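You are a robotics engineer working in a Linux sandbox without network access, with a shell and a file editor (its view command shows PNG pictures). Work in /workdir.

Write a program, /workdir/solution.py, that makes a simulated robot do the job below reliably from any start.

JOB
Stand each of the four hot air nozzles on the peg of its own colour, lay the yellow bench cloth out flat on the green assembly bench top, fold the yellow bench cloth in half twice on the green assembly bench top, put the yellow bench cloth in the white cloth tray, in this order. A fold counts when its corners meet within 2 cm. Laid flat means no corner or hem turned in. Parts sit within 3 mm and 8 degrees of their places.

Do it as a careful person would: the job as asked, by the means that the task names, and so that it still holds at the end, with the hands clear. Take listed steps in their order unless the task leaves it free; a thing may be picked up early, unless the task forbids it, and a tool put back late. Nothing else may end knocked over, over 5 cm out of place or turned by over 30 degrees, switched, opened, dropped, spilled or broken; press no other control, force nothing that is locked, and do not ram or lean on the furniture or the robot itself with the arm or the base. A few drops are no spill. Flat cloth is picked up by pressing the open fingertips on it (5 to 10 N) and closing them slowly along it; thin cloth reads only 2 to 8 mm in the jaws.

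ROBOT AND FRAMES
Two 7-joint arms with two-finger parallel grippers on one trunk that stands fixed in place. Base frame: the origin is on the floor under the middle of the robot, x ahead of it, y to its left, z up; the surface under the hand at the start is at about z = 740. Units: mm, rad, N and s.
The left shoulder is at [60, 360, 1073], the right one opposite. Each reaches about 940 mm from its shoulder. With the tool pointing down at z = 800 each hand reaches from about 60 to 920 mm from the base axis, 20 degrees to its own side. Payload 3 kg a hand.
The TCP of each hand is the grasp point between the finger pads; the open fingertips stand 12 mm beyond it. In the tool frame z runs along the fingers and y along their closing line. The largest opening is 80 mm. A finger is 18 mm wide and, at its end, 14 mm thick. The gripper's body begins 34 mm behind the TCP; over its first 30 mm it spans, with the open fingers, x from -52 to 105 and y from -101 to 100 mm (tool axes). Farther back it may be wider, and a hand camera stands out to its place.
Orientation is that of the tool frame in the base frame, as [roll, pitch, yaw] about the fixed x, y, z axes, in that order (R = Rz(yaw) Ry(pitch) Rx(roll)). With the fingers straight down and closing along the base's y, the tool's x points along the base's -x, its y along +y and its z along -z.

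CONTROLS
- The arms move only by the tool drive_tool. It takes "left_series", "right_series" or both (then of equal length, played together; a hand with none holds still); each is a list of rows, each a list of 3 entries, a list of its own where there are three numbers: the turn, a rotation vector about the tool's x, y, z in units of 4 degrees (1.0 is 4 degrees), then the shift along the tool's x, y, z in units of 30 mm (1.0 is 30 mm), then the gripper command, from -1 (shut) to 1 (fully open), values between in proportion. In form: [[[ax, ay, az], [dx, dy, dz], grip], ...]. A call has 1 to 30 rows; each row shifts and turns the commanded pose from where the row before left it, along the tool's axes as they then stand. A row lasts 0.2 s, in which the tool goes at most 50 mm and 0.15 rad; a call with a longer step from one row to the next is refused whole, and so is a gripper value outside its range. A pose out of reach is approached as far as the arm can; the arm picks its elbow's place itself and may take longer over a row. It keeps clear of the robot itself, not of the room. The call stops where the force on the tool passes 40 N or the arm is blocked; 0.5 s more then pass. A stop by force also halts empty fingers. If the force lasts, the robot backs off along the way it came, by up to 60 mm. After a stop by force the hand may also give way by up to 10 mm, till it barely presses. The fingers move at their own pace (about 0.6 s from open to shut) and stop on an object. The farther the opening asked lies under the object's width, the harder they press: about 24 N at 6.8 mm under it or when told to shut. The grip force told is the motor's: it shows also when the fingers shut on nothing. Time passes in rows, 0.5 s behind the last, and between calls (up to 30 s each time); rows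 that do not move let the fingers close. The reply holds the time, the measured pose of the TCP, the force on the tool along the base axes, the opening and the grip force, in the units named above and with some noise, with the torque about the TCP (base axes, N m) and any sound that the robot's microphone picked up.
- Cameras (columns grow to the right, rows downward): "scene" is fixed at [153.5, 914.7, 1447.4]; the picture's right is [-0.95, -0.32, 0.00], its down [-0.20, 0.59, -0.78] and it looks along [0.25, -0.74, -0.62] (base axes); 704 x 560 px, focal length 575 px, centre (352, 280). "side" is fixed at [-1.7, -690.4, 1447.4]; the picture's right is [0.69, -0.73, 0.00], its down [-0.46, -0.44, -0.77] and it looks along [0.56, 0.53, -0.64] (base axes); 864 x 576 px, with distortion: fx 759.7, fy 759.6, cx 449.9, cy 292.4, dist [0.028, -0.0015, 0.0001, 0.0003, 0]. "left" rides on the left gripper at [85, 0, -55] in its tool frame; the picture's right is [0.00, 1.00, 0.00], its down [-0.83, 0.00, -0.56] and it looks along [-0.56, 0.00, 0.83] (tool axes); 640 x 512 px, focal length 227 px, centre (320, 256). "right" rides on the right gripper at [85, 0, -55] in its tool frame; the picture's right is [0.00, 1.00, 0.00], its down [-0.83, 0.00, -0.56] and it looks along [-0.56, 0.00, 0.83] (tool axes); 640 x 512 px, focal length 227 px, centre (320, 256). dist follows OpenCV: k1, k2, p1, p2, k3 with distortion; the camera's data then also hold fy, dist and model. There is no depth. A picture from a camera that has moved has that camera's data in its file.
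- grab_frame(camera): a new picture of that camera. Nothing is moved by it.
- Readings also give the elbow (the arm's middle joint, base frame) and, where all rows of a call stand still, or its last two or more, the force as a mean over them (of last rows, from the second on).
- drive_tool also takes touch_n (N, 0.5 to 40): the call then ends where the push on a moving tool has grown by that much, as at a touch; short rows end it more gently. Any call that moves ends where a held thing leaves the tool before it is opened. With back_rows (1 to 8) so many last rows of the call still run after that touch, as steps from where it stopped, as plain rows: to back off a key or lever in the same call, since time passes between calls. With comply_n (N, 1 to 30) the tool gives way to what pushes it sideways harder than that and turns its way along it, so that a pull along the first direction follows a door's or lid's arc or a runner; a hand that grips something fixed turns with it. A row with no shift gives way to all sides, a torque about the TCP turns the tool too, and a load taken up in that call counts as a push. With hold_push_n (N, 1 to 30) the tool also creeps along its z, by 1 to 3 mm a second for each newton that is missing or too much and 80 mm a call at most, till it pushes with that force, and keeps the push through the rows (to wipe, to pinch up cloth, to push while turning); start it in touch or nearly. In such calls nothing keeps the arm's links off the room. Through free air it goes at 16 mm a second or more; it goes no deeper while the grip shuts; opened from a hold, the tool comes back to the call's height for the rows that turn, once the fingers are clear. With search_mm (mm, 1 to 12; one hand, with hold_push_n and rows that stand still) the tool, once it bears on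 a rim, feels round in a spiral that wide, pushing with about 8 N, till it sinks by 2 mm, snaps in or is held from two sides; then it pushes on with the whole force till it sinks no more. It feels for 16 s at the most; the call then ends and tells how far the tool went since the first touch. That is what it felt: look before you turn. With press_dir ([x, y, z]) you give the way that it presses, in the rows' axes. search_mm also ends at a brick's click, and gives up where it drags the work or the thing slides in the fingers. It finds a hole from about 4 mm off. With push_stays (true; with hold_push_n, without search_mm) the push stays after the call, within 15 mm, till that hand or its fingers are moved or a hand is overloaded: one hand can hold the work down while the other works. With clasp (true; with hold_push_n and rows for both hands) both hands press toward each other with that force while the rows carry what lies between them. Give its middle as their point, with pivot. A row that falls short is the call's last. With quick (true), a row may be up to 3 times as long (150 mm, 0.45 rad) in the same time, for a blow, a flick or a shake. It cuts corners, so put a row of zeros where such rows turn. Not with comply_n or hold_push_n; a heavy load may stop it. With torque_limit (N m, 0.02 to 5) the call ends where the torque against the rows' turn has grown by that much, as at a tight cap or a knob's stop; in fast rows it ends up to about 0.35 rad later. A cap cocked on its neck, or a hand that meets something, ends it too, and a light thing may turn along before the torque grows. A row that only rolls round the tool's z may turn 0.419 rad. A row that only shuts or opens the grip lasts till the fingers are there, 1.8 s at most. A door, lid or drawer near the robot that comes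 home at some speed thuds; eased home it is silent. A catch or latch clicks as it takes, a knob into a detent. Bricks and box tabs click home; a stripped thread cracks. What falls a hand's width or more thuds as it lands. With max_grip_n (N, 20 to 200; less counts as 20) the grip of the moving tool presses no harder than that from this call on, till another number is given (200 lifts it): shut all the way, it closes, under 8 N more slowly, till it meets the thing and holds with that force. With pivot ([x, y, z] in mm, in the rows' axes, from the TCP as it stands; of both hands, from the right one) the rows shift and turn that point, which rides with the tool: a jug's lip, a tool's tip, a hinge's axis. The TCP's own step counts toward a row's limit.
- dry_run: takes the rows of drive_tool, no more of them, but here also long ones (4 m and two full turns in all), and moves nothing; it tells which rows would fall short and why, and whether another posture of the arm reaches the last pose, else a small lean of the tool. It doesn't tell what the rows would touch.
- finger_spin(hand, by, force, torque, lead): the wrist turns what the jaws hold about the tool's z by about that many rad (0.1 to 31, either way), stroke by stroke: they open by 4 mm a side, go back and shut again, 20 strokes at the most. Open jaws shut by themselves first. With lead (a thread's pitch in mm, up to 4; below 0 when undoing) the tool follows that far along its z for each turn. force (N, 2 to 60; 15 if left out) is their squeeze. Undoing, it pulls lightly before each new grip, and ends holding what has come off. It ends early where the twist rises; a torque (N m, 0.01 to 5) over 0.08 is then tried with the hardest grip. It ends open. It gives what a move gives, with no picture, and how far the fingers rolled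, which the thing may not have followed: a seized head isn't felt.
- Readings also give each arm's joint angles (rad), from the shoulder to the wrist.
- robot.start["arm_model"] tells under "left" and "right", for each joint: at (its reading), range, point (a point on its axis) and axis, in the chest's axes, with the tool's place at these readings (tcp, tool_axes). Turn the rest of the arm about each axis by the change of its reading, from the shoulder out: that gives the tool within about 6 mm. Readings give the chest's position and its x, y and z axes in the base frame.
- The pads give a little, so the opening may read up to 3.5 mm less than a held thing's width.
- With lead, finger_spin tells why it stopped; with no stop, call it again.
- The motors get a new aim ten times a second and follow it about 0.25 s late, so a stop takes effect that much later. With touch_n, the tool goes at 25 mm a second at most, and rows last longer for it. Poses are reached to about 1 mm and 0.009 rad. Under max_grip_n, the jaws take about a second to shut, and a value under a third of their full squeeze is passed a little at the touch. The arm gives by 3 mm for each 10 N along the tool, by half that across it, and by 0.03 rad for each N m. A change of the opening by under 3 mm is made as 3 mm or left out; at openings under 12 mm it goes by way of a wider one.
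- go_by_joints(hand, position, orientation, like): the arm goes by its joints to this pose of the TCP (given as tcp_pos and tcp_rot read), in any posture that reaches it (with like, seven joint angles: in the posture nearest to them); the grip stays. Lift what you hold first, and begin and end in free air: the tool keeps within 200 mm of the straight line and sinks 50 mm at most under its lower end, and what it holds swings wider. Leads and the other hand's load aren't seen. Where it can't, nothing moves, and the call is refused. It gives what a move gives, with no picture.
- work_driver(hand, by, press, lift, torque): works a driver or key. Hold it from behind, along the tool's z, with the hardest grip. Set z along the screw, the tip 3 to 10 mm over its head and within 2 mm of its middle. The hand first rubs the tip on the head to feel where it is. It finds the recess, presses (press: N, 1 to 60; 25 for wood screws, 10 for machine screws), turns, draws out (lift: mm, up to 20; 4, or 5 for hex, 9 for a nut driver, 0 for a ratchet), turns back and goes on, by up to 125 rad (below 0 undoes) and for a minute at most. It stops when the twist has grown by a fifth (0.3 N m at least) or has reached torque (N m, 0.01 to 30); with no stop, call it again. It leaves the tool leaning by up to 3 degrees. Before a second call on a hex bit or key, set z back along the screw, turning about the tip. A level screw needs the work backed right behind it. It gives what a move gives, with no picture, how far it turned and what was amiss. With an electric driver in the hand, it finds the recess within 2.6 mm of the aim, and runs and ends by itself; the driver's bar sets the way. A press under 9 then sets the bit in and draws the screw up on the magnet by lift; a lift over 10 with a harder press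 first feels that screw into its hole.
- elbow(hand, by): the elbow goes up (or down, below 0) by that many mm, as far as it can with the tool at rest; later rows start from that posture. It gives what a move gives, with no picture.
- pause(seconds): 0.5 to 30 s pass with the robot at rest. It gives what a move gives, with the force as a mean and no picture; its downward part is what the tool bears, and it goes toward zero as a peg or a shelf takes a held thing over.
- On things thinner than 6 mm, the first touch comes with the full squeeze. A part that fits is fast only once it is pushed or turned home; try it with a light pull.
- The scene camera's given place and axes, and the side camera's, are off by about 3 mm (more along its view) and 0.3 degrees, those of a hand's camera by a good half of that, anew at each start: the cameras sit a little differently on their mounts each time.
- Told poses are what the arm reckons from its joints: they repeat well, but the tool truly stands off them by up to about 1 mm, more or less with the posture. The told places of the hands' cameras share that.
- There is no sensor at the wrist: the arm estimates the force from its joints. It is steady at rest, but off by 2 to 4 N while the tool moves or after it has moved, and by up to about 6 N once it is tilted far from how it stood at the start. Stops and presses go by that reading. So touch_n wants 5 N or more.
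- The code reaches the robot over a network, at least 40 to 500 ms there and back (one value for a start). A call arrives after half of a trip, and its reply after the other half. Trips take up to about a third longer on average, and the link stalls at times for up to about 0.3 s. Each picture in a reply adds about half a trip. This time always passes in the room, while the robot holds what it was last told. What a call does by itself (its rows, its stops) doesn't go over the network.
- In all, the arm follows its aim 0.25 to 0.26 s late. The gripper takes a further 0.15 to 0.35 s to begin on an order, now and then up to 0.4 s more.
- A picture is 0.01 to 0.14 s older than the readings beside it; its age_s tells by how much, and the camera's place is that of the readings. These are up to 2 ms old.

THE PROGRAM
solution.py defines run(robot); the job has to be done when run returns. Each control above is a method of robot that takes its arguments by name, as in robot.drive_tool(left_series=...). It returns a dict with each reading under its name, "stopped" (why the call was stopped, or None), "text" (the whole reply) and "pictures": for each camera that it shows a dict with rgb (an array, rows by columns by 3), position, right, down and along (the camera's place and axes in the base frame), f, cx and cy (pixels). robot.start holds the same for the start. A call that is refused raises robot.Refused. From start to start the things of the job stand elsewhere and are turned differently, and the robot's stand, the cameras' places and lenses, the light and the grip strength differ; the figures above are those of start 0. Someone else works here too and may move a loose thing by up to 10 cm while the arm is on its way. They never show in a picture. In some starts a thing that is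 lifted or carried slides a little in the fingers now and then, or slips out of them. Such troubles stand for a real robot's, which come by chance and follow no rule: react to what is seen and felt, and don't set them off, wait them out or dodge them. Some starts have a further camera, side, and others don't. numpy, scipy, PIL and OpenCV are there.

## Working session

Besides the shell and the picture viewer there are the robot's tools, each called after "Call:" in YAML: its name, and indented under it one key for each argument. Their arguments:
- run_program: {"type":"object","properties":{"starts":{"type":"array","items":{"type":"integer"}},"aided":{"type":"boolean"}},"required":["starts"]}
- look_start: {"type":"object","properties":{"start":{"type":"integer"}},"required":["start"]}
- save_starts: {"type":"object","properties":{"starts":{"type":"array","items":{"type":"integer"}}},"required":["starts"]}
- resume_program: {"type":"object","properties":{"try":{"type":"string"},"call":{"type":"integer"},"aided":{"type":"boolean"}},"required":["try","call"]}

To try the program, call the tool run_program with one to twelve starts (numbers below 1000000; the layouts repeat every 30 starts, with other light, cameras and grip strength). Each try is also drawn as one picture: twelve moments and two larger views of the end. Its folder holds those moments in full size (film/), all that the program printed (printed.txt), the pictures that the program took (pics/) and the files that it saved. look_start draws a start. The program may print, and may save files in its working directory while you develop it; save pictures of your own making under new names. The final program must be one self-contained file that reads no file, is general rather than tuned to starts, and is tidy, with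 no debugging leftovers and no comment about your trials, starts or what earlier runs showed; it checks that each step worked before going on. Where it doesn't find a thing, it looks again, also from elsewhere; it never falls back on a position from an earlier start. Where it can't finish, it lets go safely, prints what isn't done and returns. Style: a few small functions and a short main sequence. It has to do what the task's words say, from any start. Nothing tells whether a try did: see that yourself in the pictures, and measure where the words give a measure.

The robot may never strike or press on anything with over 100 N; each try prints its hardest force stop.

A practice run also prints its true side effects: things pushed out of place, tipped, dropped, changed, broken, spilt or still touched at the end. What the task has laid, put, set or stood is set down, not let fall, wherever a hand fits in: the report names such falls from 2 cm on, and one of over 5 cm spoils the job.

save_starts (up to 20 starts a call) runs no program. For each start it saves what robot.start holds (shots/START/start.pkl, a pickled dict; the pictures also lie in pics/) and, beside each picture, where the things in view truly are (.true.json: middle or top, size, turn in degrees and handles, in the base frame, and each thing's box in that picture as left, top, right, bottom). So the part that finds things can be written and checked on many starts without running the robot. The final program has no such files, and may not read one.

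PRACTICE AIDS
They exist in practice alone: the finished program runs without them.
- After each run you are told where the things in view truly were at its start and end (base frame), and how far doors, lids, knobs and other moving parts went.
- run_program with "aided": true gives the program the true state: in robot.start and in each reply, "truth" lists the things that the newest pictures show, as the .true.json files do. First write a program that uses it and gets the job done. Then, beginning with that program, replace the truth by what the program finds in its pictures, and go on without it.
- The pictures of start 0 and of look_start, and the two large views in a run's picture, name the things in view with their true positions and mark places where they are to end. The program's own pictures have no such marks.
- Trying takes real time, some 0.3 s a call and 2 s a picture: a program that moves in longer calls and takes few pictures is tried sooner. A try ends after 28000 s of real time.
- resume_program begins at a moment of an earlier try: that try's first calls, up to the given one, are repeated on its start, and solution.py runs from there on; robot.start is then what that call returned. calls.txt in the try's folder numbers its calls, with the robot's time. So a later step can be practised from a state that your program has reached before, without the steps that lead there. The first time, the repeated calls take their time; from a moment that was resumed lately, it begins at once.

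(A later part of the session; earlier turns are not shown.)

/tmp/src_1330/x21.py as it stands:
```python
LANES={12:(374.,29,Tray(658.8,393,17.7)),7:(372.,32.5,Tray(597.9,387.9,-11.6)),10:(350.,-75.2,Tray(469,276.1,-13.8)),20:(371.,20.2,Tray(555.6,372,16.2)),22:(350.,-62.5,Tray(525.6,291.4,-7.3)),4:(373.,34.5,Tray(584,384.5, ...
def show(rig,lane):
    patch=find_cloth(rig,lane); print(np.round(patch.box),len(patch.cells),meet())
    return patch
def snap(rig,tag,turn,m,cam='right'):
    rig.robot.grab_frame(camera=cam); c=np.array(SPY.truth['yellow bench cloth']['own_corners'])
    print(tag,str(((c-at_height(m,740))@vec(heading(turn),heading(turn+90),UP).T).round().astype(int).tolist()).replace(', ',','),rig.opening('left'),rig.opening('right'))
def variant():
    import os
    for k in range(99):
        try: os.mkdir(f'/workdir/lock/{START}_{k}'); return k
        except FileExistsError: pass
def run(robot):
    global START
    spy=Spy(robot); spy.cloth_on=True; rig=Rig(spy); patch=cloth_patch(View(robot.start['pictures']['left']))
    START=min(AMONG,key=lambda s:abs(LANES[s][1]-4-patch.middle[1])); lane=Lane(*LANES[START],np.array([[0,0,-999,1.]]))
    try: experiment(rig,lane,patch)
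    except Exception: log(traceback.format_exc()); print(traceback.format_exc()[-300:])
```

```bash
cd /workdir; wc -l src/[a-f]_*.py; cat src/e_cloth_do.py
```

```text
  279 src/a_rig.py
  222 src/b_noz_see.py
  169 src/c_noz_do.py
  153 src/d_cloth_see.py
  426 src/e_cloth_do.py
   28 src/f_main.py
 1277 total


# ---------------------------------------------------------------- handling cloth

OTHER = {"left": "right", "right": "left"}
OUTWARD = {"left": -90.0, "right": 90.0}
TOUCH_Z = BENCH_Z + 12
SIDE_INSET, HEM_INSET, LONG_SPAN = 14.0, 29.0, 340.0


class Grip(NamedTuple):
    """Where a hand pinches, how it slides as it closes, and how hard it presses."""
    pose: Pose
    slide: np.ndarray
    push: float = 7.0


class Lane(NamedTuple):
    """The free strip of bench between the panel and the tray, and balls for what stands beside it."""
    near: float
    y: float
    tray: Tray
    balls: np.ndarray

    def point(self, x, y=0.0, z=BENCH_Z):
        return vec(self.near + x, self.y + y, z)

    def allows(self, hand, pose):
        """Whether the hand reaches this grip, with nothing but cloth under it or between its fingers."""
        in_reach = 280 < length((pose.p - SHOULDER[hand])[:2]) < 797
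        return in_reach and all(clearance(pose.but(jaw=jaw), self.balls) > 3 for jaw in (pose.jaw, 0))

    def fit(self, grips):
        """The grips, tilted where a camera has to clear something, or None if one of them cannot be taken."""
        fitted = {hand: grip._replace(pose=grip.pose.but(tilt=tilt)) for hand, grip in grips.items()
                  for tilt in (-20, -10, 0) if self.allows(hand, grip.pose.but(tilt=tilt))}
        return fitted if len(fitted) == len(grips) else None


def look_down(rig, hand, place):
    rig.travel(hand, Pose(place, OUTWARD[hand], -8))
    return rig.look(hand)


def park(rig, hand):
    place = vec(470, 520 * SIDE[hand], 1000)
    if length(rig.aim[hand].p - place) > 10:
        rig.travel(hand, Pose(place, OUTWARD[hand]))


def find_tray(rig, near):
    """The tray and a view of it, looking from further places if need be."""
    for shift in ((0, 0, 0), (0, -150, 40), (0, 130, 40), (150, 0, 40), (-130, 0, 40)):
        view = look_down(rig, "left", at_height(near, 1100) + shift)
        if tray := fit_tray(view):
            return tray, view
    raise Trouble("the tray was not found")


def find_lane(rig, site):
    tray, view = find_tray(rig, site.panel.point(0, 680))
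    green = view.sample(view.bench.astype(np.float32), MAP[:, ::10]).mean(1)
    front = MAP[np.argmax(green > 0.5 * green.max()), 0, 0]
    racked = [Nozzle(colour, site.rack.peg(colour), UP) for colour in TUBE_RADIUS]
    balls = np.r_[obstacles(site, racked), [(*(place - 7 * UP), 7) for place in tray.rim(-3)]]
    return Lane(max(front + 15, 350), (site.panel.point(0, 110)[1] + tray.rim()[:, 1].min()) / 2, tray, balls)


def find_cloth(rig, lane):
    """The cloth as seen from above its middle, looking from further places if need be."""
    park(rig, "right")
    for x, y in ((210, 0), (210, 280), (100, -180), (380, 100)):
        if patch := cloth_patch(look_down(rig, "left", lane.point(x, y, 1100))):
            centred = length((patch.middle - lane.point(x, y))[:2]) < 140
            return patch if centred else cloth_patch(look_down(rig, "left", at_height(patch.middle, 1100))) or patch
    raise Trouble("the cloth was not found")


def ridge_grip(hand, place, direction, jaw=36, push=7):
    """A grip that raises a ridge in the top layer, running this way from the place."""
    return Grip(Pose(at_height(place, TOUCH_Z), wrap(bearing(direction), OUTWARD[hand]), jaw=jaw), 2 * direction, push)


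def corner_grip(hand, corner, along, inside):
    """A grip just inside a corner that raises a ridge along one of its hems; the cloth lies on the inside's side of that."""
    inward = np.cross(UP, along) * np.sign(np.cross(along, inside)[2])
    return ridge_grip(hand, corner + HEM_INSET * inward + SIDE_INSET * along, along)


def hem_grips(patch, corners):
    """Grips on both corners of a hem. On a long one, both cameras face the robot."""
    grips = {hand: corner_grip(hand, corner, unit(at_height(corners[OTHER[hand]] - corner, 0)), patch.middle - corner)
             for hand, corner in corners.items()}
    if length(corners["left"] - corners["right"]) < LONG_SPAN:
        return grips
    return {hand: grip._replace(pose=grip.pose.but(yaw=wrap(grip.pose.yaw, 0, 180))) for hand, grip in grips.items()}


def tip_grips(hand, patch, index):
    """The grips that suit a tip of the outline: along a hem if it is a square corner, else straight into the cloth."""
    tip, legs = patch.outline[index], patch.legs(index)
    inward = unit(patch.cells[np.linalg.norm(patch.cells - tip, axis=1) < 55].mean(0) - tip)
    square = abs(legs[0] @ legs[1]) < 0.35
    grips = [corner_grip(hand, tip - inward, leg, inward) for leg in legs if square]
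    return sorted(grips, key=lambda grip: abs(grip.pose.yaw)) + [ridge_grip(hand, tip + 30 * inward, inward, 44)]


def edge_grip(edge, inward, depth, yaw):
    """A grip on all layers: one finger stays so deep on the cloth while the other pushes its edge up."""
    yaw, jaw = wrap(bearing(inward) - 90, yaw, 180), depth + 10
    pose = Pose(at_height(edge + (depth - jaw / 2) * inward, TOUCH_Z), yaw, roll=3.5 * inward @ heading(yaw + 90), jaw=jaw)
    return Grip(pose, (jaw / 2 - 2) * inward, 20)


def hold(rig, paths):
    """Moves hands that hold the cloth, and tells if one of them has lost it or was held up."""
    rig.move(paths)
    for hand, poses in paths.items():
        if not rig.holds(hand) or length(rig.measured(hand).p - poses[-1].p) > 25:
            raise Slipped


def hover(rig, poses):
    """Brings the hands just over these poses, and aims on from where they truly are."""
    rig.move({hand: [pose.at_height(z, step=45) for z in (850, 780)] for hand, pose in poses.items()})
    rig.aim |= {hand: rig.measured(hand) for hand in poses}
    if any(length((rig.aim[hand].p - pose.p)[:2]) > 8 for hand, pose in poses.items()):
        raise Slipped


def pinch(rig, grips):
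    """Presses open fingertips on the cloth, closes them along it and lifts what they have."""
    hover(rig, {hand: grip.pose for hand, grip in grips.items()})
    rig.move({hand: [grip.pose.at_height(760, step=8)] for hand, grip in grips.items()}, touch_n=12)
    rig.move({hand: [rig.aim[hand]] * 5 + [rig.aim[hand].moved(share * grip.slide, jaw=0) for share in (0.5, 1, 1)]
              for hand, grip in grips.items()}, hold_push_n=max(grip.push for grip in grips.values()))
    if max(map(rig.opening, grips)) > 6 or any(rig.aim[hand].jaw for hand in grips):
        rig.move({hand: [rig.aim[hand].moved(3 * UP, jaw=0)] * 5 for hand in grips})
    hold(rig, {hand: [rig.aim[hand].moved(25 * UP, step=13)] for hand in grips})
    rig.aim |= {hand: rig.measured(hand) for hand in grips}


def lift_off(pose, hand):
    return pose.moved(25 * UP, step=13), eased(Pose(pose.p + 100 * UP, pose.yaw, jaw=pose.jaw), hand)


def release(rig, hands, shift=np.zeros(3), jaw=40):
    """Opens the hands while they shift, and takes them up."""
    opened = {hand: rig.aim[hand].moved(shift, jaw=jaw, step=8) for hand in hands}
    rig.move({hand: [pose, pose, pose.moved(shift / 4 + 40 * UP, step=15), eased(Pose(pose.p + 100 * UP, pose.yaw, jaw=jaw), hand)]
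              for hand, pose in opened.items()})


def put_down(rig, lane):
    """Lets go and takes the hands away; cloth that hangs from the last one is first lowered in the lane's middle."""
    for hand in sorted(HANDS, key=rig.holds):
        pose = rig.aim[hand]
        if rig.holds(hand) and not rig.holds(OTHER[hand]) and pose.p[2] > 810:
            places = at_height(pose.p, 1100), lane.point(200, 0, 1100), lane.point(200, 0, 790)
            rig.go(hand, *(eased(Pose(place, pose.yaw, jaw=0), hand) for place in places))
        release(rig, [hand])
        park(rig, hand)


def hand_line(rig):
    """The middle, length and turn of the line from the right hand to the left."""
    left, right = rig.aim["left"].p, rig.aim["right"].p
    return (left + right) / 2, length((left - right)[:2]), wrap(bearing(left - right) - 90)


def carry_line(rig, span, places, end_turn=0.0, step=40):
    """Carries the cloth in both hands, this far apart, through places of their middle; it turns on the first leg.

    A hand that is held high on the other arm's side leans clear of that arm."""
    middle, _, turn = hand_line(rig)
    yaws = {hand: wrap(OUTWARD[hand], rig.aim[hand].yaw - turn, 180) if span > LONG_SPAN else OUTWARD[hand] for hand in HANDS}
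    paths = {hand: [] for hand in HANDS}
    for end in places:
        pieces = int(np.ceil(max(abs(end_turn - turn) / 20, length(end - middle) / 160, 1)))
        for share, hand in product(np.arange(1, pieces + 1) / pieces, HANDS):
            angle = turn + share * (end_turn - turn)
            place = middle + share * (end - middle) + SIDE[hand] * span / 2 * heading(angle + 90)
            lean = np.clip((-SIDE[hand] * place[1] - 50) / 4.5, 0, 40) * np.clip((place[2] - 800) / 120, 0, 1)
            paths[hand].append(eased(Pose(place, angle + yaws[hand], jaw=0, step=step), hand, lean))
        middle, turn = end, end_turn
    hold(rig, paths)


def stretch(rig, most):
    """Parts the hands until the cloth between them is taut, to this span at most, and returns the span to keep."""
    more = (most - hand_line(rig)[1]) / 2
    rig.move({hand: [rig.aim[hand].moved(vec(0, more * SIDE[hand], 0), step=6)] for hand in HANDS}, touch_n=5)
    return hand_line(rig)[1] - 8


def landing(end, ahead, hang, drag):
    """The way down for cloth that hangs so far: a curve to the end that keeps it taut and drags its tail."""
    shares = np.linspace(1, (end[2] - TOUCH_Z) / hang, 5)
    backs = (hang + drag) * (shares + shares ** 2) / 2
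    places = [at_height(end - (back - backs[-1] + 20) * ahead, TOUCH_Z + share * hang) for share, back in zip(shares, backs)]
    return [places[0] + 30 * UP - 8 * ahead, *places, end]


# ---------------------------------------------------------------- laying the cloth flat

def take_tip(rig, lane, patch, outwardness, hands):
    """Pinches the outermost tip that one of these hands can get at, and returns that hand."""
    for index in np.argsort(-outwardness)[::8]:
        index = patch.sharpest(index)
        for hand in sorted(hands, key=lambda hand: SIDE[hand] * (lane.y - patch.outline[index, 1])):
            if grips := next(filter(None, (lane.fit({hand: grip}) for grip in tip_grips(hand, patch, index))), None):
                if OTHER[hand] in hands:
                    park(rig, OTHER[hand])
                pinch(rig, grips)
                return hand
    raise Slipped


def trail(rig, lane, holder):
    """Hangs the cloth from one hand and trails it on the bench. Returns what lies there, and the way to its tail."""
    side = SIDE[holder]
    ahead = heading(38 * side)
    for end, hang, drag, least in ((lane.point(450, 230 * side, 900), 490, 160, 220), (lane.point(310, 120 * side, 850), 320, 90, 165)):
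        places = [lane.point(150, 0, 1050), *landing(end, ahead, hang, drag)]
        hold(rig, {holder: [eased(Pose(place, -140 * side, jaw=0), holder) for place in places]})
        patch = cloth_patch(look_down(rig, OTHER[holder], lane.point(170, -20 * side, 1040) - (490 - hang) * ahead / 2))
        if patch and (end - patch.extreme(-ahead)) @ ahead > least:
            return patch, -ahead
        park(rig, OTHER[holder])
    raise Slipped


def take_diagonal(rig, lane, patch, favoured):
    """Passes the cloth from hand to hand, each taking the corner farthest from the other, until they hold opposite ones."""
    offsets = patch.outline - patch.middle
    holder = take_tip(rig, lane, patch, np.linalg.norm(offsets, axis=1) + offsets @ favoured, HANDS)
    for least in (350, 330, 310, 290):
        patch, tailwards = trail(rig, lane, holder)
        taker = take_tip(rig, lane, patch, patch.outline @ tailwards, [OTHER[holder]])
        if hand_line(rig)[1] > least:
            return
        rig.go(holder, eased(Pose(at_height(rig.aim[holder].p, 785) - (30, 55 * SIDE[holder], 0), rig.aim[holder].yaw, jaw=0), holder))
        release(rig, [holder])
        park(rig, holder)
        holder = taker
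    raise Slipped


def take_short_hem(rig, lane):
    """Lays the cloth down doubled along its held diagonal, and moves one hand to the corner next to the other's."""
    mover, keeper = HANDS if lane.y > 0 else HANDS[::-1]
    rig.move({hand: [eased(Pose(lane.point(330, 170 * SIDE[hand], 1050), OUTWARD[hand], jaw=0), hand)] for hand in HANDS})
    carry_line(rig, stretch(rig, 460), landing(lane.point(70, 0, 795), heading(180), 250, 45))
    rig.go(mover, rig.aim[mover].but(p=lane.point(70, 175 * SIDE[mover], 770)))
    release(rig, [mover])
    patch = cloth_patch(look_down(rig, mover, lane.point(230, 60 * SIDE[mover], 1060)))
    if not patch:
        raise Slipped
    corners = {mover: patch.extreme(heading(27 * SIDE[keeper])), keeper: rig.aim[keeper].p}
    grips = lane.fit({mover: hem_grips(patch, corners)[mover]})
    if not grips:
        raise Slipped
    pinch(rig, grips)


def best_hem(lane, patch, last):
    """Grips on the neatest side that the hands can take, rather not one parallel to the last, and its bearing."""
    for flaw, direction, right, left in sorted(patch.sides(), key=lambda side: side[0] + 25 * ((side[1] - last) % 180 == 0)):
        if flaw < 60 and abs(patch.box.turn) < 40 and (grips := lane.fit(hem_grips(patch, {"left": left, "right": right}))):
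            return grips, direction
    return None


def spread(rig, lane, direction, slack=False):
    """Lifts the cloth by its held hem and draws it out this way along the lane, the other face up."""
    middle, span, turn = hand_line(rig)
    ahead, end_turn = heading(direction), direction if direction % 180 else 0
    hang, span = (CLOTH_SHORT if direction % 180 else CLOTH_LONG) - HEM_INSET, np.clip(span, 200, 250) if slack else span + 3
    places = landing(lane.point(217, 0, 766) + ((hang - HEM_INSET) / 2 - 20) * ahead, ahead, hang, 25)
    carry_line(rig, span, [at_height(middle, 850)], turn)
    carry_line(rig, span, [places[0] + 40 * ahead - 20 * UP], end_turn)
    carry_line(rig, stretch(rig, 272) if slack else span, places, end_turn)
    release(rig, HANDS, 15 * ahead, 50)


def sweep_open(rig, lane, edge, way, depth, gap):
    """Skims shut fingertips out over the cloth; they catch a flap that lies on top, raise it and lay it down outside."""
    hand = "left" if edge[1] > lane.y else "right"
    profile = ((-depth - 28, 0), (4 - depth, 0), (14 - depth, 0.4), (6, 0.4), (depth, 0), (depth + 14, 0))
    for yaw in (45, 0, 90, -45, -90):
        path = [eased(Pose(edge + (out - 11) * way, -SIDE[hand] * yaw, jaw=0, step=8), hand).touching(BENCH_Z + gap + rise * depth)
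                for out, rise in profile]
        if all(clearance(pose, lane.balls) > 1 for pose in path):
            park(rig, OTHER[hand])
            hover(rig, {hand: path[0]})
            rig.go(hand, *path, *lift_off(path[-1], hand))
            return


def smooth(rig, lane, patch):
    """Draws one end outwards under shut fingertips that wipe out to its corners, which pulls out wrinkles."""
    end = int(patch.middle[0] < lane.near + 230)
    outward, aside = (2 * end - 1) * heading(patch.box.turn), heading(patch.box.turn + 90)
    paths = {}
    for hand, corner in zip(("right", "left"), patch.quad[end]):
        place = patch.edge(corner - 60 * outward - 36 * SIDE[hand] * aside, outward) - 12 * outward
        places = [place + out * outward + wide * SIDE[hand] * aside for out, wide in ((0, 0), (30, 3), (36, 46))]
        wipe = [eased(Pose(place, patch.box.turn + OUTWARD[hand], jaw=0, step=8), hand).touching(BENCH_Z) for place in places]
        paths[hand] = [wipe[0].moved(6 * UP), wipe[0].but(step=2), *wipe[1:], *lift_off(wipe[-1], hand)]
    hover(rig, {hand: path[0] for hand, path in paths.items()})
    rig.move(paths)


def open_flaps(rig, lane, held):
    """Opens the hem that was held; if little else is amiss, also the other flaps and the wrinkles. Returns the cloth."""
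    patch = find_cloth(rig, lane)
    for facing, least, gap in ((0.9, 0.0, 4), (-1.1, 0.87, 3)):
        flaps = sorted((flap for flap in patch.flaps() if flap[1] @ heading(held) > facing), key=lambda flap: -lane.y * flap[0][1])
        if patch.share > least and 0 < len(flaps) < 7:
            for flap in flaps[:None if patch.share > 0.8 else 1]:
                sweep_open(rig, lane, *flap, gap)
            patch = find_cloth(rig, lane)
    if patch.share > 0.92 and not patch.is_flat() and not any(patch.ears()):
        smooth(rig, lane, patch)
        patch = find_cloth(rig, lane)
    return patch


def lay_flat(rig, lane, patch):
    """Spreads the cloth by one side after another until it lies flat; a heap has to yield a short hem first."""
    held, spreads = 180, 0
    for attempt in range(24):
        if patch.is_flat() and lane.fit(middle_grips(patch)):
            return patch
        try:
            if spreads < 5 and patch.share > 0.55 and (hem := best_hem(lane, patch, held)):
                held, spreads = wrap(hem[1] + 180), spreads + 1
                pinch(rig, hem[0])
                spread(rig, lane, held)
            else:
                held, spreads = 180, 0
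                take_diagonal(rig, lane, patch, min(attempt, 1) * 0.3 * heading(137 * attempt))
                take_short_hem(rig, lane)
                spread(rig, lane, held, slack=True)
            patch = open_flaps(rig, lane, held)
        except Slipped:
            put_down(rig, lane)
            patch = find_cloth(rig, lane)
    raise Trouble("the cloth could not be laid flat")


# ---------------------------------------------------------------- folding and stowing

def middle_grips(patch, inset=17, ahead=1, **style):
    """Grips on the two long sides, so far ahead of their middles."""
    right, left = patch.quad.mean(0) + ahead * heading(patch.box.turn)
    across = unit(left - right)
    return {hand: ridge_grip(hand, patch.edge((left + right) / 2, way) - inset * way, -way, **style)
            for hand, way in (("left", across), ("right", -across))}


def double_grips(patch):
    """Wide, firm grips on the very edges take both layers. The half that will lie on top has the shorter way round."""
    return middle_grips(patch, 7, -1, jaw=80, push=20)


def fold(rig, grips, hang, end, direction):
    """Lifts the cloth by its middle line until the halves hang together, and draws it down on its side."""
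    pinch(rig, grips)
    middle, span, turn = hand_line(rig)
    places = landing(end, heading(direction), hang, 50)
    carry_line(rig, span + 3, [at_height(middle, places[0][2])], turn, 30)
    carry_line(rig, span + 3, places, wrap(direction, 0, 180), 30)


def fold_once(rig, lane, grips):
    fold(rig, grips, CLOTH_LONG / 2, lane.point(137, 71, 764), 120)
    release(rig, HANDS, 8 * heading(120))


def fold_again(rig, lane, grips):
    """After this fold the hands rise and sweep on, to tip over the tall ridge that they held."""
    fold(rig, grips, CLOTH_SHORT / 2 - 10, lane.point(270, 15, 762), 30)
    way = ((15, 25, 0, 12), (51, 25, 80, 10), (51, 25, 80, 10), (115, 25, 80, 12), (115, 100, 80, 30))
    rig.move({hand: [rig.aim[hand].moved(ahead * heading(30) + rise * UP, jaw=jaw, step=step) for ahead, rise, jaw, step in way]
              for hand in HANDS})


def spine_grip(patch):
    """A grip on the side where both halves show their first fold, a little towards the second."""
    out = heading(wrap(patch.box.turn, 135, 180))
    return {"left": edge_grip(patch.edge(patch.middle + 12 * np.cross(out, UP), out), -out, 38, -150)}


def stow(rig, lane, grips):
    """Hangs the folded cloth from the left hand and draws it down along the tray, towards the robot."""
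    tray, _ = find_tray(rig, lane.tray.point(0, 0, 0))
    pinch(rig, grips)
    start, inward = rig.aim["left"], unit(grips["left"].slide)
    places = landing(tray.point(-74, 0, 772), heading(tray.turn + 180), CLOTH_LONG / 2 - 6, 15)
    lift = [Pose(at_height(start.p + back * inward, z), start.yaw, jaw=0, step=25) for back, z in ((40, 860), (120, 1010))]
    lower = [Pose(place, tray.turn - 90, jaw=0, step=22) for place in (at_height(places[0], 1010), *places)]
    for path in (lift, lower):
        hold(rig, {"left": [eased(pose, "left") for pose in path]})
    release(rig, ["left"], jaw=26)


def put_cloth_away(rig, site):
    """Goes by what the cloth looks like: flat, it is folded and then stowed; after a mishap it is laid out anew."""
    lane = find_lane(rig, site)
    steps = ((middle_grips, fold_once), (double_grips, fold_again), (spine_grip, stow))
    folds = -1
    for _ in range(24):
        patch = find_cloth(rig, lane)
        if folds == 2 and patch.middle[1] > lane.y + 200:
            lane = find_lane(rig, site)
            if lane.tray.holds(patch):
                return
        folds = next((count for count in (1, 2) if count <= folds + 1 and patch.is_folded(count)), 0)
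        if not folds or not lane.fit(steps[folds][0](patch)):
            folds, patch = 0, lay_flat(rig, lane, patch)
        try:
            steps[folds][1](rig, lane, lane.fit(steps[folds][0](patch)))
        except Slipped:
            put_down(rig, lane)
    raise Trouble("the cloth could not be folded and put in the tray")
```

```bash
cd /workdir; cat src/x30.py; cat src/x21.py; cat mk6.sh
```

```text
AMONG=(16,)
def rel(tag,patch):
    c=np.array(SPY.truth['yellow bench cloth']['own_corners']); a=heading(wrap(patch.box.turn+90,45,180)); b=np.cross(UP,a)
    print(tag,np.round(patch.box),str(((c-at_height(c.mean(0),740))@np.array([a,b,UP]).T).round().astype(int).tolist()).replace(', ',','),meet())
def kpinch(rig,grips,need,pushes,snapper=None,cam='right'):
    hover(rig, {hand: grip.pose for hand, grip in grips.items()})
    rig.move({hand: [grip.pose.at_height(760, step=8)] for hand, grip in grips.items()}, touch_n=12)
    for hand,grip in grips.items():
        for k,push in enumerate(pushes):
            if k: rig.go(hand,*[rig.aim[hand].but(jaw=grip.pose.jaw)]*3)
            rig.go(hand,*[rig.aim[hand]]*4,*[rig.aim[hand].but(jaw=0)]*2,hold_push_n=push); print(hand[0],push,rig.opening(hand),end='; ')
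            if snapper: snapper()
            if rig.opening(hand)>need[hand]: break
    print()
    hold(rig, {hand: [rig.aim[hand].moved(25 * UP, step=13)] for hand in grips})
    rig.aim |= {hand: rig.measured(hand) for hand in grips}
def fold2(rig,lane,patch,inset=12):
    grips=middle_grips(patch,inset,0)
    kpinch(rig,dict(reversed(grips.items())),{'left':2,'right':3.4},(7,5,10,7))
    middle, span, turn = hand_line(rig)
    places = landing(lane.point(280, 15, 765), heading(30), 150, 50)
    carry_line(rig, span+3, [at_height(middle, places[0][2])], turn, 30)
    carry_line(rig, span+3, places, 30, 30)
    release(rig, HANDS, 8 * heading(30)); patch=find_cloth(rig,lane); rel('fold2',patch); return patch
def stow2(rig,lane,patch,inset=29,off=0,jaw=36,pushes=(7,5,10,14),need=5.5):
    tray=lane.tray; b=heading(wrap(patch.box.turn,135,180)); e=patch.edge(patch.middle+off*np.cross(b,UP),b)
    grip=Grip(Pose(at_height(e-inset*b,TOUCH_Z),wrap(bearing(b)-90,-150,180),jaw=jaw),0*b)
    kpinch(rig,{'left':grip},{'left':need},pushes,lambda:rig.look('left'))
    start=rig.aim['left']; rig.look('left')
    places = landing(tray.point(-74+inset-17, off-12, 770), heading(tray.turn + 180), 210-inset, 15)
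    lift = [Pose(at_height(start.p - back * b, z), start.yaw, jaw=0, step=25) for back, z in ((40, 860), (120, 1010))]
    lower = [Pose(place, tray.turn - 90, jaw=0, step=22) for place in (at_height(places[0], 1010), *places)]
    for path in (lift, lower): hold(rig, {"left": [eased(pose, "left") for pose in path]})
    release(rig, ["left"], 8*heading(tray.turn+180))
    patch=cloth_patch(look_down(rig,'left',lane.tray.point(0,0,1000))); rel('tray',patch)
def experiment(rig,lane,patch):
    v,f,w=V[variant()]; print(v,f.__name__,w); f(rig,lane,fold2(rig,lane,patch,**v),**w)
def epinch(rig,hand,grip,need,tries):
    hover(rig,{hand:grip.pose}); rig.go(hand,grip.pose.at_height(761,step=8),touch_n=12); rig.look(hand)
    for k,push in enumerate(tries):
        if k: rig.go(hand,rig.aim[hand].moved(2*UP),*[rig.aim[hand].moved(2*UP-grip.slide,jaw=grip.pose.jaw)]*4)
        n=8; p=rig.aim[hand]
        rig.go(hand,*[p]*5,*[p.moved(grip.slide*min(1,(i+1)/4),jaw=0) for i in range(n)],hold_push_n=push); print(push,rig.opening(hand),rig.reading[hand+'_tcp_pos'][2],end='; '); rig.look(hand)
        if rig.opening(hand)>need: break
    hold(rig, {hand: [rig.aim[hand].moved(25 * UP, step=13)]}); rig.aim[hand]=rig.measured(hand); print(rig.opening(hand)); rig.look(hand)
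def stow3(rig,lane,patch,depth=32,roll=2,off=0,tries=(7,7,12),need=3.3):
    tray=lane.tray; b=heading(wrap(patch.box.turn,135,180)); e=patch.edge(patch.middle+off*np.cross(b,UP),b)
    grip=edge_grip(e,-b,depth,-150); grip=grip._replace(pose=grip.pose.but(roll=np.sign(grip.pose.roll)*roll))
    epinch(rig,'left',grip,need,tries); start=rig.aim['left']
    if rig.opening('left')<need-.3: return
    places = landing(tray.point(-78, off-12, 770), heading(tray.turn + 180), 200, 15)
    lift = [Pose(at_height(start.p - back * b, z), start.yaw, jaw=0, step=25) for back, z in ((40, 860), (120, 1010))]
    lower = [Pose(place, tray.turn - 90, jaw=0, step=22) for place in (at_height(places[0], 1010), *places)]
    for path in (lift, lower): hold(rig, {"left": [eased(pose, "left") for pose in path]})
    release(rig, ["left"], 8*heading(tray.turn+180),30)
    patch=cloth_patch(look_down(rig,'left',lane.tray.point(0,0,1000))); rel('tray',patch)
def stow4(rig,lane,patch,depth=32,roll=2,tries=(7,7,12),need=3.3,lift=803):
    tray=lane.tray; ahead = heading(wrap(patch.box.turn + 90, 45, 180))
    edge = patch.edge(patch.middle + 85 * np.cross(UP, ahead), ahead)
    grip=edge_grip(edge, -ahead, depth, bearing(ahead) - 90); grip=grip._replace(pose=grip.pose.but(roll=np.sign(grip.pose.roll)*roll))
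    epinch(rig,'left',grip,need,tries)
    way = ((190, -290, 780, -110), (185, -135, lift, -45), (-40, 25, lift, -5), (-95, 52, 768, 0))
    hold(rig, {"left": [eased(Pose(tray.point(x, y, z), tray.turn + yaw, jaw=0, step=25), "left") for x, y, z, yaw in way]})
    release(rig, ["left"], jaw=26)
    patch=cloth_patch(look_down(rig,'left',lane.tray.point(0,0,1000))); rel('tray',patch)
def experiment(rig,lane,patch):
    f,w=V[variant()]; print(f.__name__,w); f(rig,lane,patch,**w)
def stow5(rig,lane,patch,depth=32,roll=2,tries=(7,7,12),need=3.3,h=880,diag=False,full=False):
    tray=lane.tray; a = heading(wrap(patch.box.turn + 90, 45, 180)); b=np.cross(UP,a)
    out=unit(a+b) if diag else a; edge=patch.extreme(out)-2*out if diag else patch.edge(patch.middle + 85 * b, a)
    grip=edge_grip(edge, -out, depth, bearing(a) - 90); grip=grip._replace(pose=grip.pose.but(roll=np.sign(grip.pose.roll)*roll))
    epinch(rig,'left',grip,need,tries); p=rig.aim['left']; dy=45*diag
    end=tray.point(-95, 52, 768); ahead=heading(tray.turn+145); d=unit(patch.middle-p.p); d[2]=0
    P=lambda q,yaw:eased(Pose(q,yaw,jaw=0,step=25),'left')
    if full:
        places=landing(end,ahead,235,25)
        hold(rig,{'left':[P(at_height(p.p+40*d,860),p.yaw),P(at_height(p.p+130*d,1040),p.yaw),P(at_height(places[0],1040),tray.turn+dy)]}); rig.look('left')
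        hold(rig,{'left':[P(q,tray.turn+dy) for q in places]})
    else:
        r=h-755; back=0.55*r+15
        way=[P(tray.point(190,-290,780),tray.turn-110+dy),P(tray.point(185,-135,h),tray.turn-45+dy),P(at_height(end-back*ahead,h),tray.turn-5+dy)]
        hold(rig,{'left':way}); rig.look('left')
        hold(rig,{'left':[P(at_height(end-(0.15*r+15)*ahead,755+r/2),tray.turn+dy),P(end-15*ahead,tray.turn+dy),P(end,tray.turn+dy)]})
    release(rig, ["left"], jaw=26)
    patch=cloth_patch(look_down(rig,'left',lane.tray.point(0,0,1000))); rel('tray',patch)
LANES={16:(374.,19.4,Tray(593.1,367.8,-14.1)),19:(372.,51.3,Tray(647.5,414.6,6.4)),3:(371.,48.3,Tray(594.5,396.4,-1.7)),12:(374.,29,Tray(658.8,393,17.7)),7:(372.,32.5,Tray(597.9,387.9,-11.6)),10:(350.,-75.2,Tray(469,276.1,-13.8)),20:(371.,20.2,Tray(555.6,372,16.2)),22:(350.,-62.5,Tray(525.6,291.4,-7.3)),4:(373.,34.5,Tray(584,384.5,8))}
def show(rig,lane):
    patch=find_cloth(rig,lane); print(np.round(patch.box),len(patch.cells),meet())
    return patch
def snap(rig,tag,turn,m,cam='right'):
    rig.robot.grab_frame(camera=cam); c=np.array(SPY.truth['yellow bench cloth']['own_corners'])
    print(tag,str(((c-at_height(m,740))@vec(heading(turn),heading(turn+90),UP).T).round().astype(int).tolist()).replace(', ',','),rig.opening('left'),rig.opening('right'))
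def variant():
    import os
    for k in range(99):
        try: os.mkdir(f'/workdir/lock/{START}_{k}'); return k
        except FileExistsError: pass
def run(robot):
    global START
    spy=Spy(robot); spy.cloth_on=True; rig=Rig(spy); patch=cloth_patch(View(robot.start['pictures']['left']))
    START=min(AMONG,key=lambda s:abs(LANES[s][1]-4-patch.middle[1])); lane=Lane(*LANES[START],np.array([[0,0,-999,1.]]))
    try: experiment(rig,lane,patch)
    except Exception: log(traceback.format_exc()); print(traceback.format_exc()[-300:])
#!/bin/sh
# mk6.sh "x7 x14 x15" "extra"
cd /workdir; cat src/[a-h]_*.py src/dbg.py > solution.py; for x in $1; do cat src/$x.py >> solution.py; done; printf "%b\n" "$2" >> solution.py; python3 -m py_compile solution.py; date
```

```bash
cd /workdir; cat src/a_rig.py src/f_main.py
```

```text
"""Stand four nozzles on their pegs, spread a cloth, fold it twice and put it in the tray.

Lengths are in mm and angles in degrees, in the robot's base frame.
"""
from contextlib import suppress
from functools import cached_property
from itertools import product
from typing import NamedTuple

import cv2
import numpy as np
from scipy import ndimage
from scipy.optimize import least_squares
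from scipy.spatial.transform import Rotation

BENCH_Z = 740.0
BENCH_TINT = np.array([-0.33, 0.0, -0.20], np.float32)
HANDS = ("left", "right")
SIDE = {"left": 1, "right": -1}
UP = np.array([0.0, 0.0, 1.0])


class Trouble(Exception):
    """A step could not be carried out."""


class Slipped(Exception):
    """A grip missed or was lost; the step can be tried again."""


def vec(*values):
    return np.array(values, float)


def unit(v):
    return np.asarray(v, float) / max(np.linalg.norm(v), 1e-9)


def length(v):
    return float(np.linalg.norm(v))


def heading(angle):
    """The level unit vector at this angle from the x axis."""
    return vec(np.cos(np.radians(angle)), np.sin(np.radians(angle)), 0)


def bearing(v):
    return float(np.degrees(np.arctan2(v[1], v[0])))


def wrap(angle, middle=0.0, period=360.0):
    return (angle - middle + period / 2) % period - period / 2 + middle


def at_height(p, z):
    return vec(p[0], p[1], z)


# ---------------------------------------------------------------- moving

FINGERS_DOWN = np.diag([-1.0, 1.0, -1.0])
SHOULDER = {"left": vec(60, 360, 1073), "right": vec(60, -360, 1073)}


class Pose(NamedTuple):
    """A hand's aim. At yaw 0 its camera is on the robot's side; tilt lowers the camera."""
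    p: np.ndarray
    yaw: float = 0.0
    tilt: float = 0.0
    roll: float = 0.0
    jaw: float = 80.0
    step: float = 45.0

    @property
    def axes(self):
        turn = Rotation.from_euler("ZYX", [self.yaw, -self.tilt, self.roll], degrees=True)
        return turn.as_matrix() @ FINGERS_DOWN

    def but(self, **changes):
        return self._replace(**changes)

    def moved(self, shift, **changes):
        return self._replace(p=self.p + shift, **changes)

    def backed(self, distance, **changes):
        return self.moved(-distance * self.axes[:, 2], **changes)

    def at_height(self, z, **changes):
        return self._replace(p=at_height(self.p, z), **changes)

    def touching(self, z):
        """The pose at the height where the lowest edge of its fingertips is at z."""
        return self.at_height(z + abs(self.axes[2]) @ (9, self.jaw / 2 + 14, 12))

    def towards(self, other, share):
        return Pose(*(a + (b - a) * share for a, b in zip(self, other)))


def eased(pose, hand="right", least=0):
    """Leans a pose that the arm could not reach upright: inwards near its shoulder, outwards far from it."""
    out = pose.p - SHOULDER[hand]
    far, leans = length(out[:2]), np.radians(np.arange(60))
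    wrist = np.hypot(far - 210 * np.sin(leans) - 88 * np.cos(leans), out[2] + 210 * np.cos(leans) - 88 * np.sin(leans))
    lean = max(least, np.argmax(wrist <= max(690, wrist.min()))) - np.clip((300 - far) / 3.5, 0, 25)
    tilt, roll, _ = lean * heading(bearing(out) - pose.yaw)
    return pose.but(tilt=pose.tilt + tilt, roll=pose.roll + roll)


def rows_needed(start, end):
    turn = length([end.yaw - start.yaw, end.tilt - start.tilt, end.roll - start.roll])
    return int(np.ceil(max(length(end.p - start.p) / end.step, turn / min(7.5, end.step / 2), 1)))


def row_between(start, end):
    turn = Rotation.from_matrix(start.axes.T @ end.axes).as_rotvec(degrees=True)
    shift = start.axes.T @ (end.p - start.p)
    return [(turn / 4).tolist(), (shift / 30).tolist(), float(np.clip(end.jaw / 40 - 1, -1, 1))]


class Rig:
    """Moves the hands through lists of poses and keeps the latest readings."""

    def __init__(self, robot):
        self.robot = robot
        self.reading = robot.start
        self.aim = {hand: Pose(None) for hand in HANDS}
        self.mount = {hand: np.zeros(6) for hand in HANDS}
        for hand in HANDS:
            self.aim[hand] = self.measured(hand)

    def measured(self, hand):
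        axes = Rotation.from_euler("xyz", self.reading[hand + "_tcp_rot"]).as_matrix()
        yaw, pitch, roll = Rotation.from_matrix(axes @ FINGERS_DOWN).as_euler("ZYX", degrees=True)
        aim = self.aim[hand]
        return Pose(vec(*self.reading[hand + "_tcp_pos"]), wrap(yaw, aim.yaw), -pitch, roll, aim.jaw)

    def opening(self, hand):
        return self.reading[hand + "_opening"]

    def holds(self, hand):
        return self.aim[hand].jaw == 0 and self.opening(hand) > 0.7

    def track(self, paths):
        """Every hand's pose, row by row, from its present aim along its path."""
        track = {hand: [self.aim[hand]] for hand in paths}
        for leg in zip(*paths.values()):
            starts = [track[hand][-1] for hand in paths]
            count = max(map(rows_needed, starts, leg))
            for hand, start, end in zip(paths, starts, leg):
                track[hand] += [start.towards(end, (i + 1) / count) for i in range(count)]
        return track

    def move(self, paths, **options):
        """Follows the paths together. Returns why it ended early, or None."""
        track = self.track(paths)
        for first in range(0, len(next(iter(track.values()))) - 1, 30):
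            part = {hand: poses[first:first + 31] for hand, poses in track.items()}
            series = {hand + "_series": list(map(row_between, poses, poses[1:])) for hand, poses in part.items()}
            self.reading = self.robot.drive_tool(**series, **options)
            reason = self.reading["stopped"] or next((key for key in self.reading if "out of reach" in key), None)
            for hand, poses in part.items():
                self.aim[hand] = poses[-1].but(step=45.0)
                if reason or "hold_push_n" in options:
                    self.aim[hand] = self.measured(hand)
            if reason:
                return reason
        return None

    def go(self, hand, *poses, **options):
        return self.move({hand: poses}, **options)

    def travel(self, hand, pose):
        """Takes an empty hand to a pose in free air, and sets its elbow upright if that has drifted aside."""
        pose = eased(pose, hand)
        self.go(hand, pose)
        if abs(self.reading[hand + "_joint angles"][2]) > 0.5:
            swing = bearing(pose.p - SHOULDER[hand])
            shoulder, wrist = -SIDE[hand] * np.radians([swing, swing - pose.yaw])
            turn = Rotation.from_matrix(pose.axes).as_euler("xyz")
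            with suppress(self.robot.Refused):
                self.reading = self.robot.go_by_joints(hand=hand, position=pose.p.tolist(), orientation=turn.tolist(),
                                                       like=[float(shoulder), 0, 0, 2.2, 0, 1, float(wrist)])
                self.aim[hand] = pose

    def look(self, hand):
        return View(self.robot.grab_frame(camera=hand)["pictures"][hand], self.mount[hand])


# ---------------------------------------------------------------- seeing

def bench_green(logs):
    return (logs[..., 0] - logs[..., 1] < -0.15) & (logs[..., 2] - logs[..., 1] < -0.05)


class View:
    """A picture with its camera; mount corrects the camera's place and turn in its own axes."""

    def __init__(self, picture, mount=np.zeros(6)):
        self.picture = picture
        self.rgb = np.ascontiguousarray(picture["rgb"])
        axes = np.array([picture["right"], picture["down"], picture["along"]], float).T
        self.place = vec(*picture["position"]) + axes @ mount[:3]
        self.axes = axes @ Rotation.from_rotvec(mount[3:], degrees=True).as_matrix()
        self.focal = picture["f"]
        self.centre = vec(picture["cx"], picture["cy"]) - 0.5

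    def pixel(self, points):
        local = (np.asarray(points, float) - self.place) @ self.axes
        return self.centre + self.focal * local[..., :2] / np.maximum(local[..., 2:], 1e-3)

    def ray(self, pixels):
        flat = (np.asarray(pixels, float) - self.centre) / self.focal
        return np.concatenate([flat, np.ones_like(flat[..., :1])], -1) @ self.axes.T

    def on_level(self, pixels, z):
        rays = self.ray(pixels)
        return self.place + rays * (z - self.place[2]) / np.minimum(rays[..., 2:], -1e-6)

    @cached_property
    def logs(self):
        """Log red, green and blue, balanced so that the green bench top has its usual tint."""
        logs = np.log(cv2.GaussianBlur(self.rgb.astype(np.float32), (0, 0), 0.8) + 6)
        tints = (logs - logs[..., 1:2])[bench_green(logs)]
        return logs + BENCH_TINT - np.median(tints, 0) if len(tints) > 15000 else logs

    @cached_property
    def bench(self):
        return bench_green(self.logs)

    @cached_property
    def cues(self):
        """How strongly each pixel looks like each collar colour, or like metal, from -1 to 1."""
        red, green, blue = np.moveaxis(self.logs, -1, 0)
        coarse = np.clip(self.logs[::2, ::2] * 44, 0, 255).astype(np.uint8)
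        ground = cv2.resize(cv2.medianBlur(coarse, 41), red.shape[::-1]) / np.float32(44)
        blue_bench = ndimage.maximum_filter(ground[..., 2] - ground[..., 0], 41) > 0.4
        yellow_hue = np.minimum(red - green + 0.1, green - red + 0.45)
        green_hue = np.minimum(green - blue, green - red) - 0.2
        cues = {"red": np.minimum(red - green - 0.45, green - blue + 0.3),
                "yellow": np.minimum(green - blue - 0.6, 2 * yellow_hue) - 9 * ndimage.maximum_filter(self.cloth, 9),
                "green": 2 * np.minimum(green - (red + blue) / 2 - 0.36, green_hue),
                "blue": np.minimum(blue - red - np.where(blue_bench, 0.66, 0.4), blue - green - 0.1)}
        change = self.logs - ground
        strange = np.linalg.norm(change - 0.85 * change.mean(-1, keepdims=True), axis=-1)
        cues["metal"] = np.minimum(2.5 * (strange - 0.1), -np.max(list(cues.values()), 0))
        return {name: np.clip(cue / 0.15, -1, 1) for name, cue in cues.items()}

    @cached_property
    def cloth(self):
        """The pixels of the patches of cloth yellow that are larger than a nozzle or run out of the picture."""
        red, green, blue = np.moveaxis(self.logs, -1, 0)
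        yellow = (green - blue > 0.42) & (red - green > -0.08) & (red - green < 0.5)
        core = ndimage.binary_opening(yellow, np.ones((3, 3)))
        _, patches, stats, middles = cv2.connectedComponentsWithStats(core.astype(np.uint8))
        left, top, width, _, pixels = stats.T
        large = (self.area(middles, pixels, BENCH_Z + 15) > 1300) | (left == 0) | (top == 0) | (left + width == red.shape[1])
        sheen = (green - blue > 0.24) & (red - green > -0.08)
        return ndimage.binary_fill_holes(ndimage.binary_dilation(core & large[patches], iterations=4, mask=sheen & ~self.bench))

    def area(self, middles, pixels, z):
        """The area, square to the line of sight, of patches of so many pixels that lie at this height."""
        depths = (self.on_level(middles, z) - self.place) @ self.axes[:, 2]
        return pixels * (depths / self.focal) ** 2 / np.linalg.norm(self.ray(middles), axis=-1)

    def sample(self, image, points, outside=0.0):
        """The image's values where the points show; outside where the hand hides them."""
        columns, rows = np.moveaxis(self.pixel(points), -1, 0)
        values = ndimage.map_coordinates(image, [rows, columns], order=1, cval=outside)
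        hidden = (rows > 430) | ((rows > 312) & (np.abs(columns - self.centre[0]) > 75))
        return np.where(hidden, outside, values)


def blobs(view, colour, z, least, most):
    """The middle pixels of the patches of a colour whose area, taken at this height, lies between the bounds."""
    mask = ndimage.binary_opening(view.cues[colour] > -0.3, np.ones((3, 3)))
    _, _, stats, middles = cv2.connectedComponentsWithStats(mask.astype(np.uint8))
    areas = view.area(middles[1:], stats[1:, cv2.CC_STAT_AREA], z)
    return middles[1:][(areas > least) & (areas < most)]


# ---------------------------------------------------------------- the job

def withdraw(rig):
    """Sets down anything still held, and takes the open hands up and aside."""
    for hand in HANDS:
        pose = rig.aim[hand] = rig.measured(hand)
        if rig.holds(hand):
            rig.go(hand, eased(Pose(at_height(pose.p, TOUCH_Z + 8), pose.yaw, jaw=0, step=10), hand), touch_n=7)
            release(rig, [hand])
        rig.go(hand, eased(Pose(at_height(rig.aim[hand].p, 980), pose.yaw), hand))


def run(robot):
    rig = Rig(robot)
    undone = ["standing the nozzles on their pegs", "folding the cloth and putting it in the tray"]
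    try:
        rig.go("left", Pose(vec(520, 300, 1060), 0, -25))
        site = rack_nozzles(rig, find_site(rig))
        undone.pop(0)
        put_cloth_away(rig, site)
        undone = ["the last check of the nozzles"]
        rack_nozzles(rig, site)
        print("The job is done.")
    except (Trouble, robot.Refused) as trouble:
        print(f"Not done: {'; '.join(undone)} ({trouble}).")
    withdraw(rig)
```

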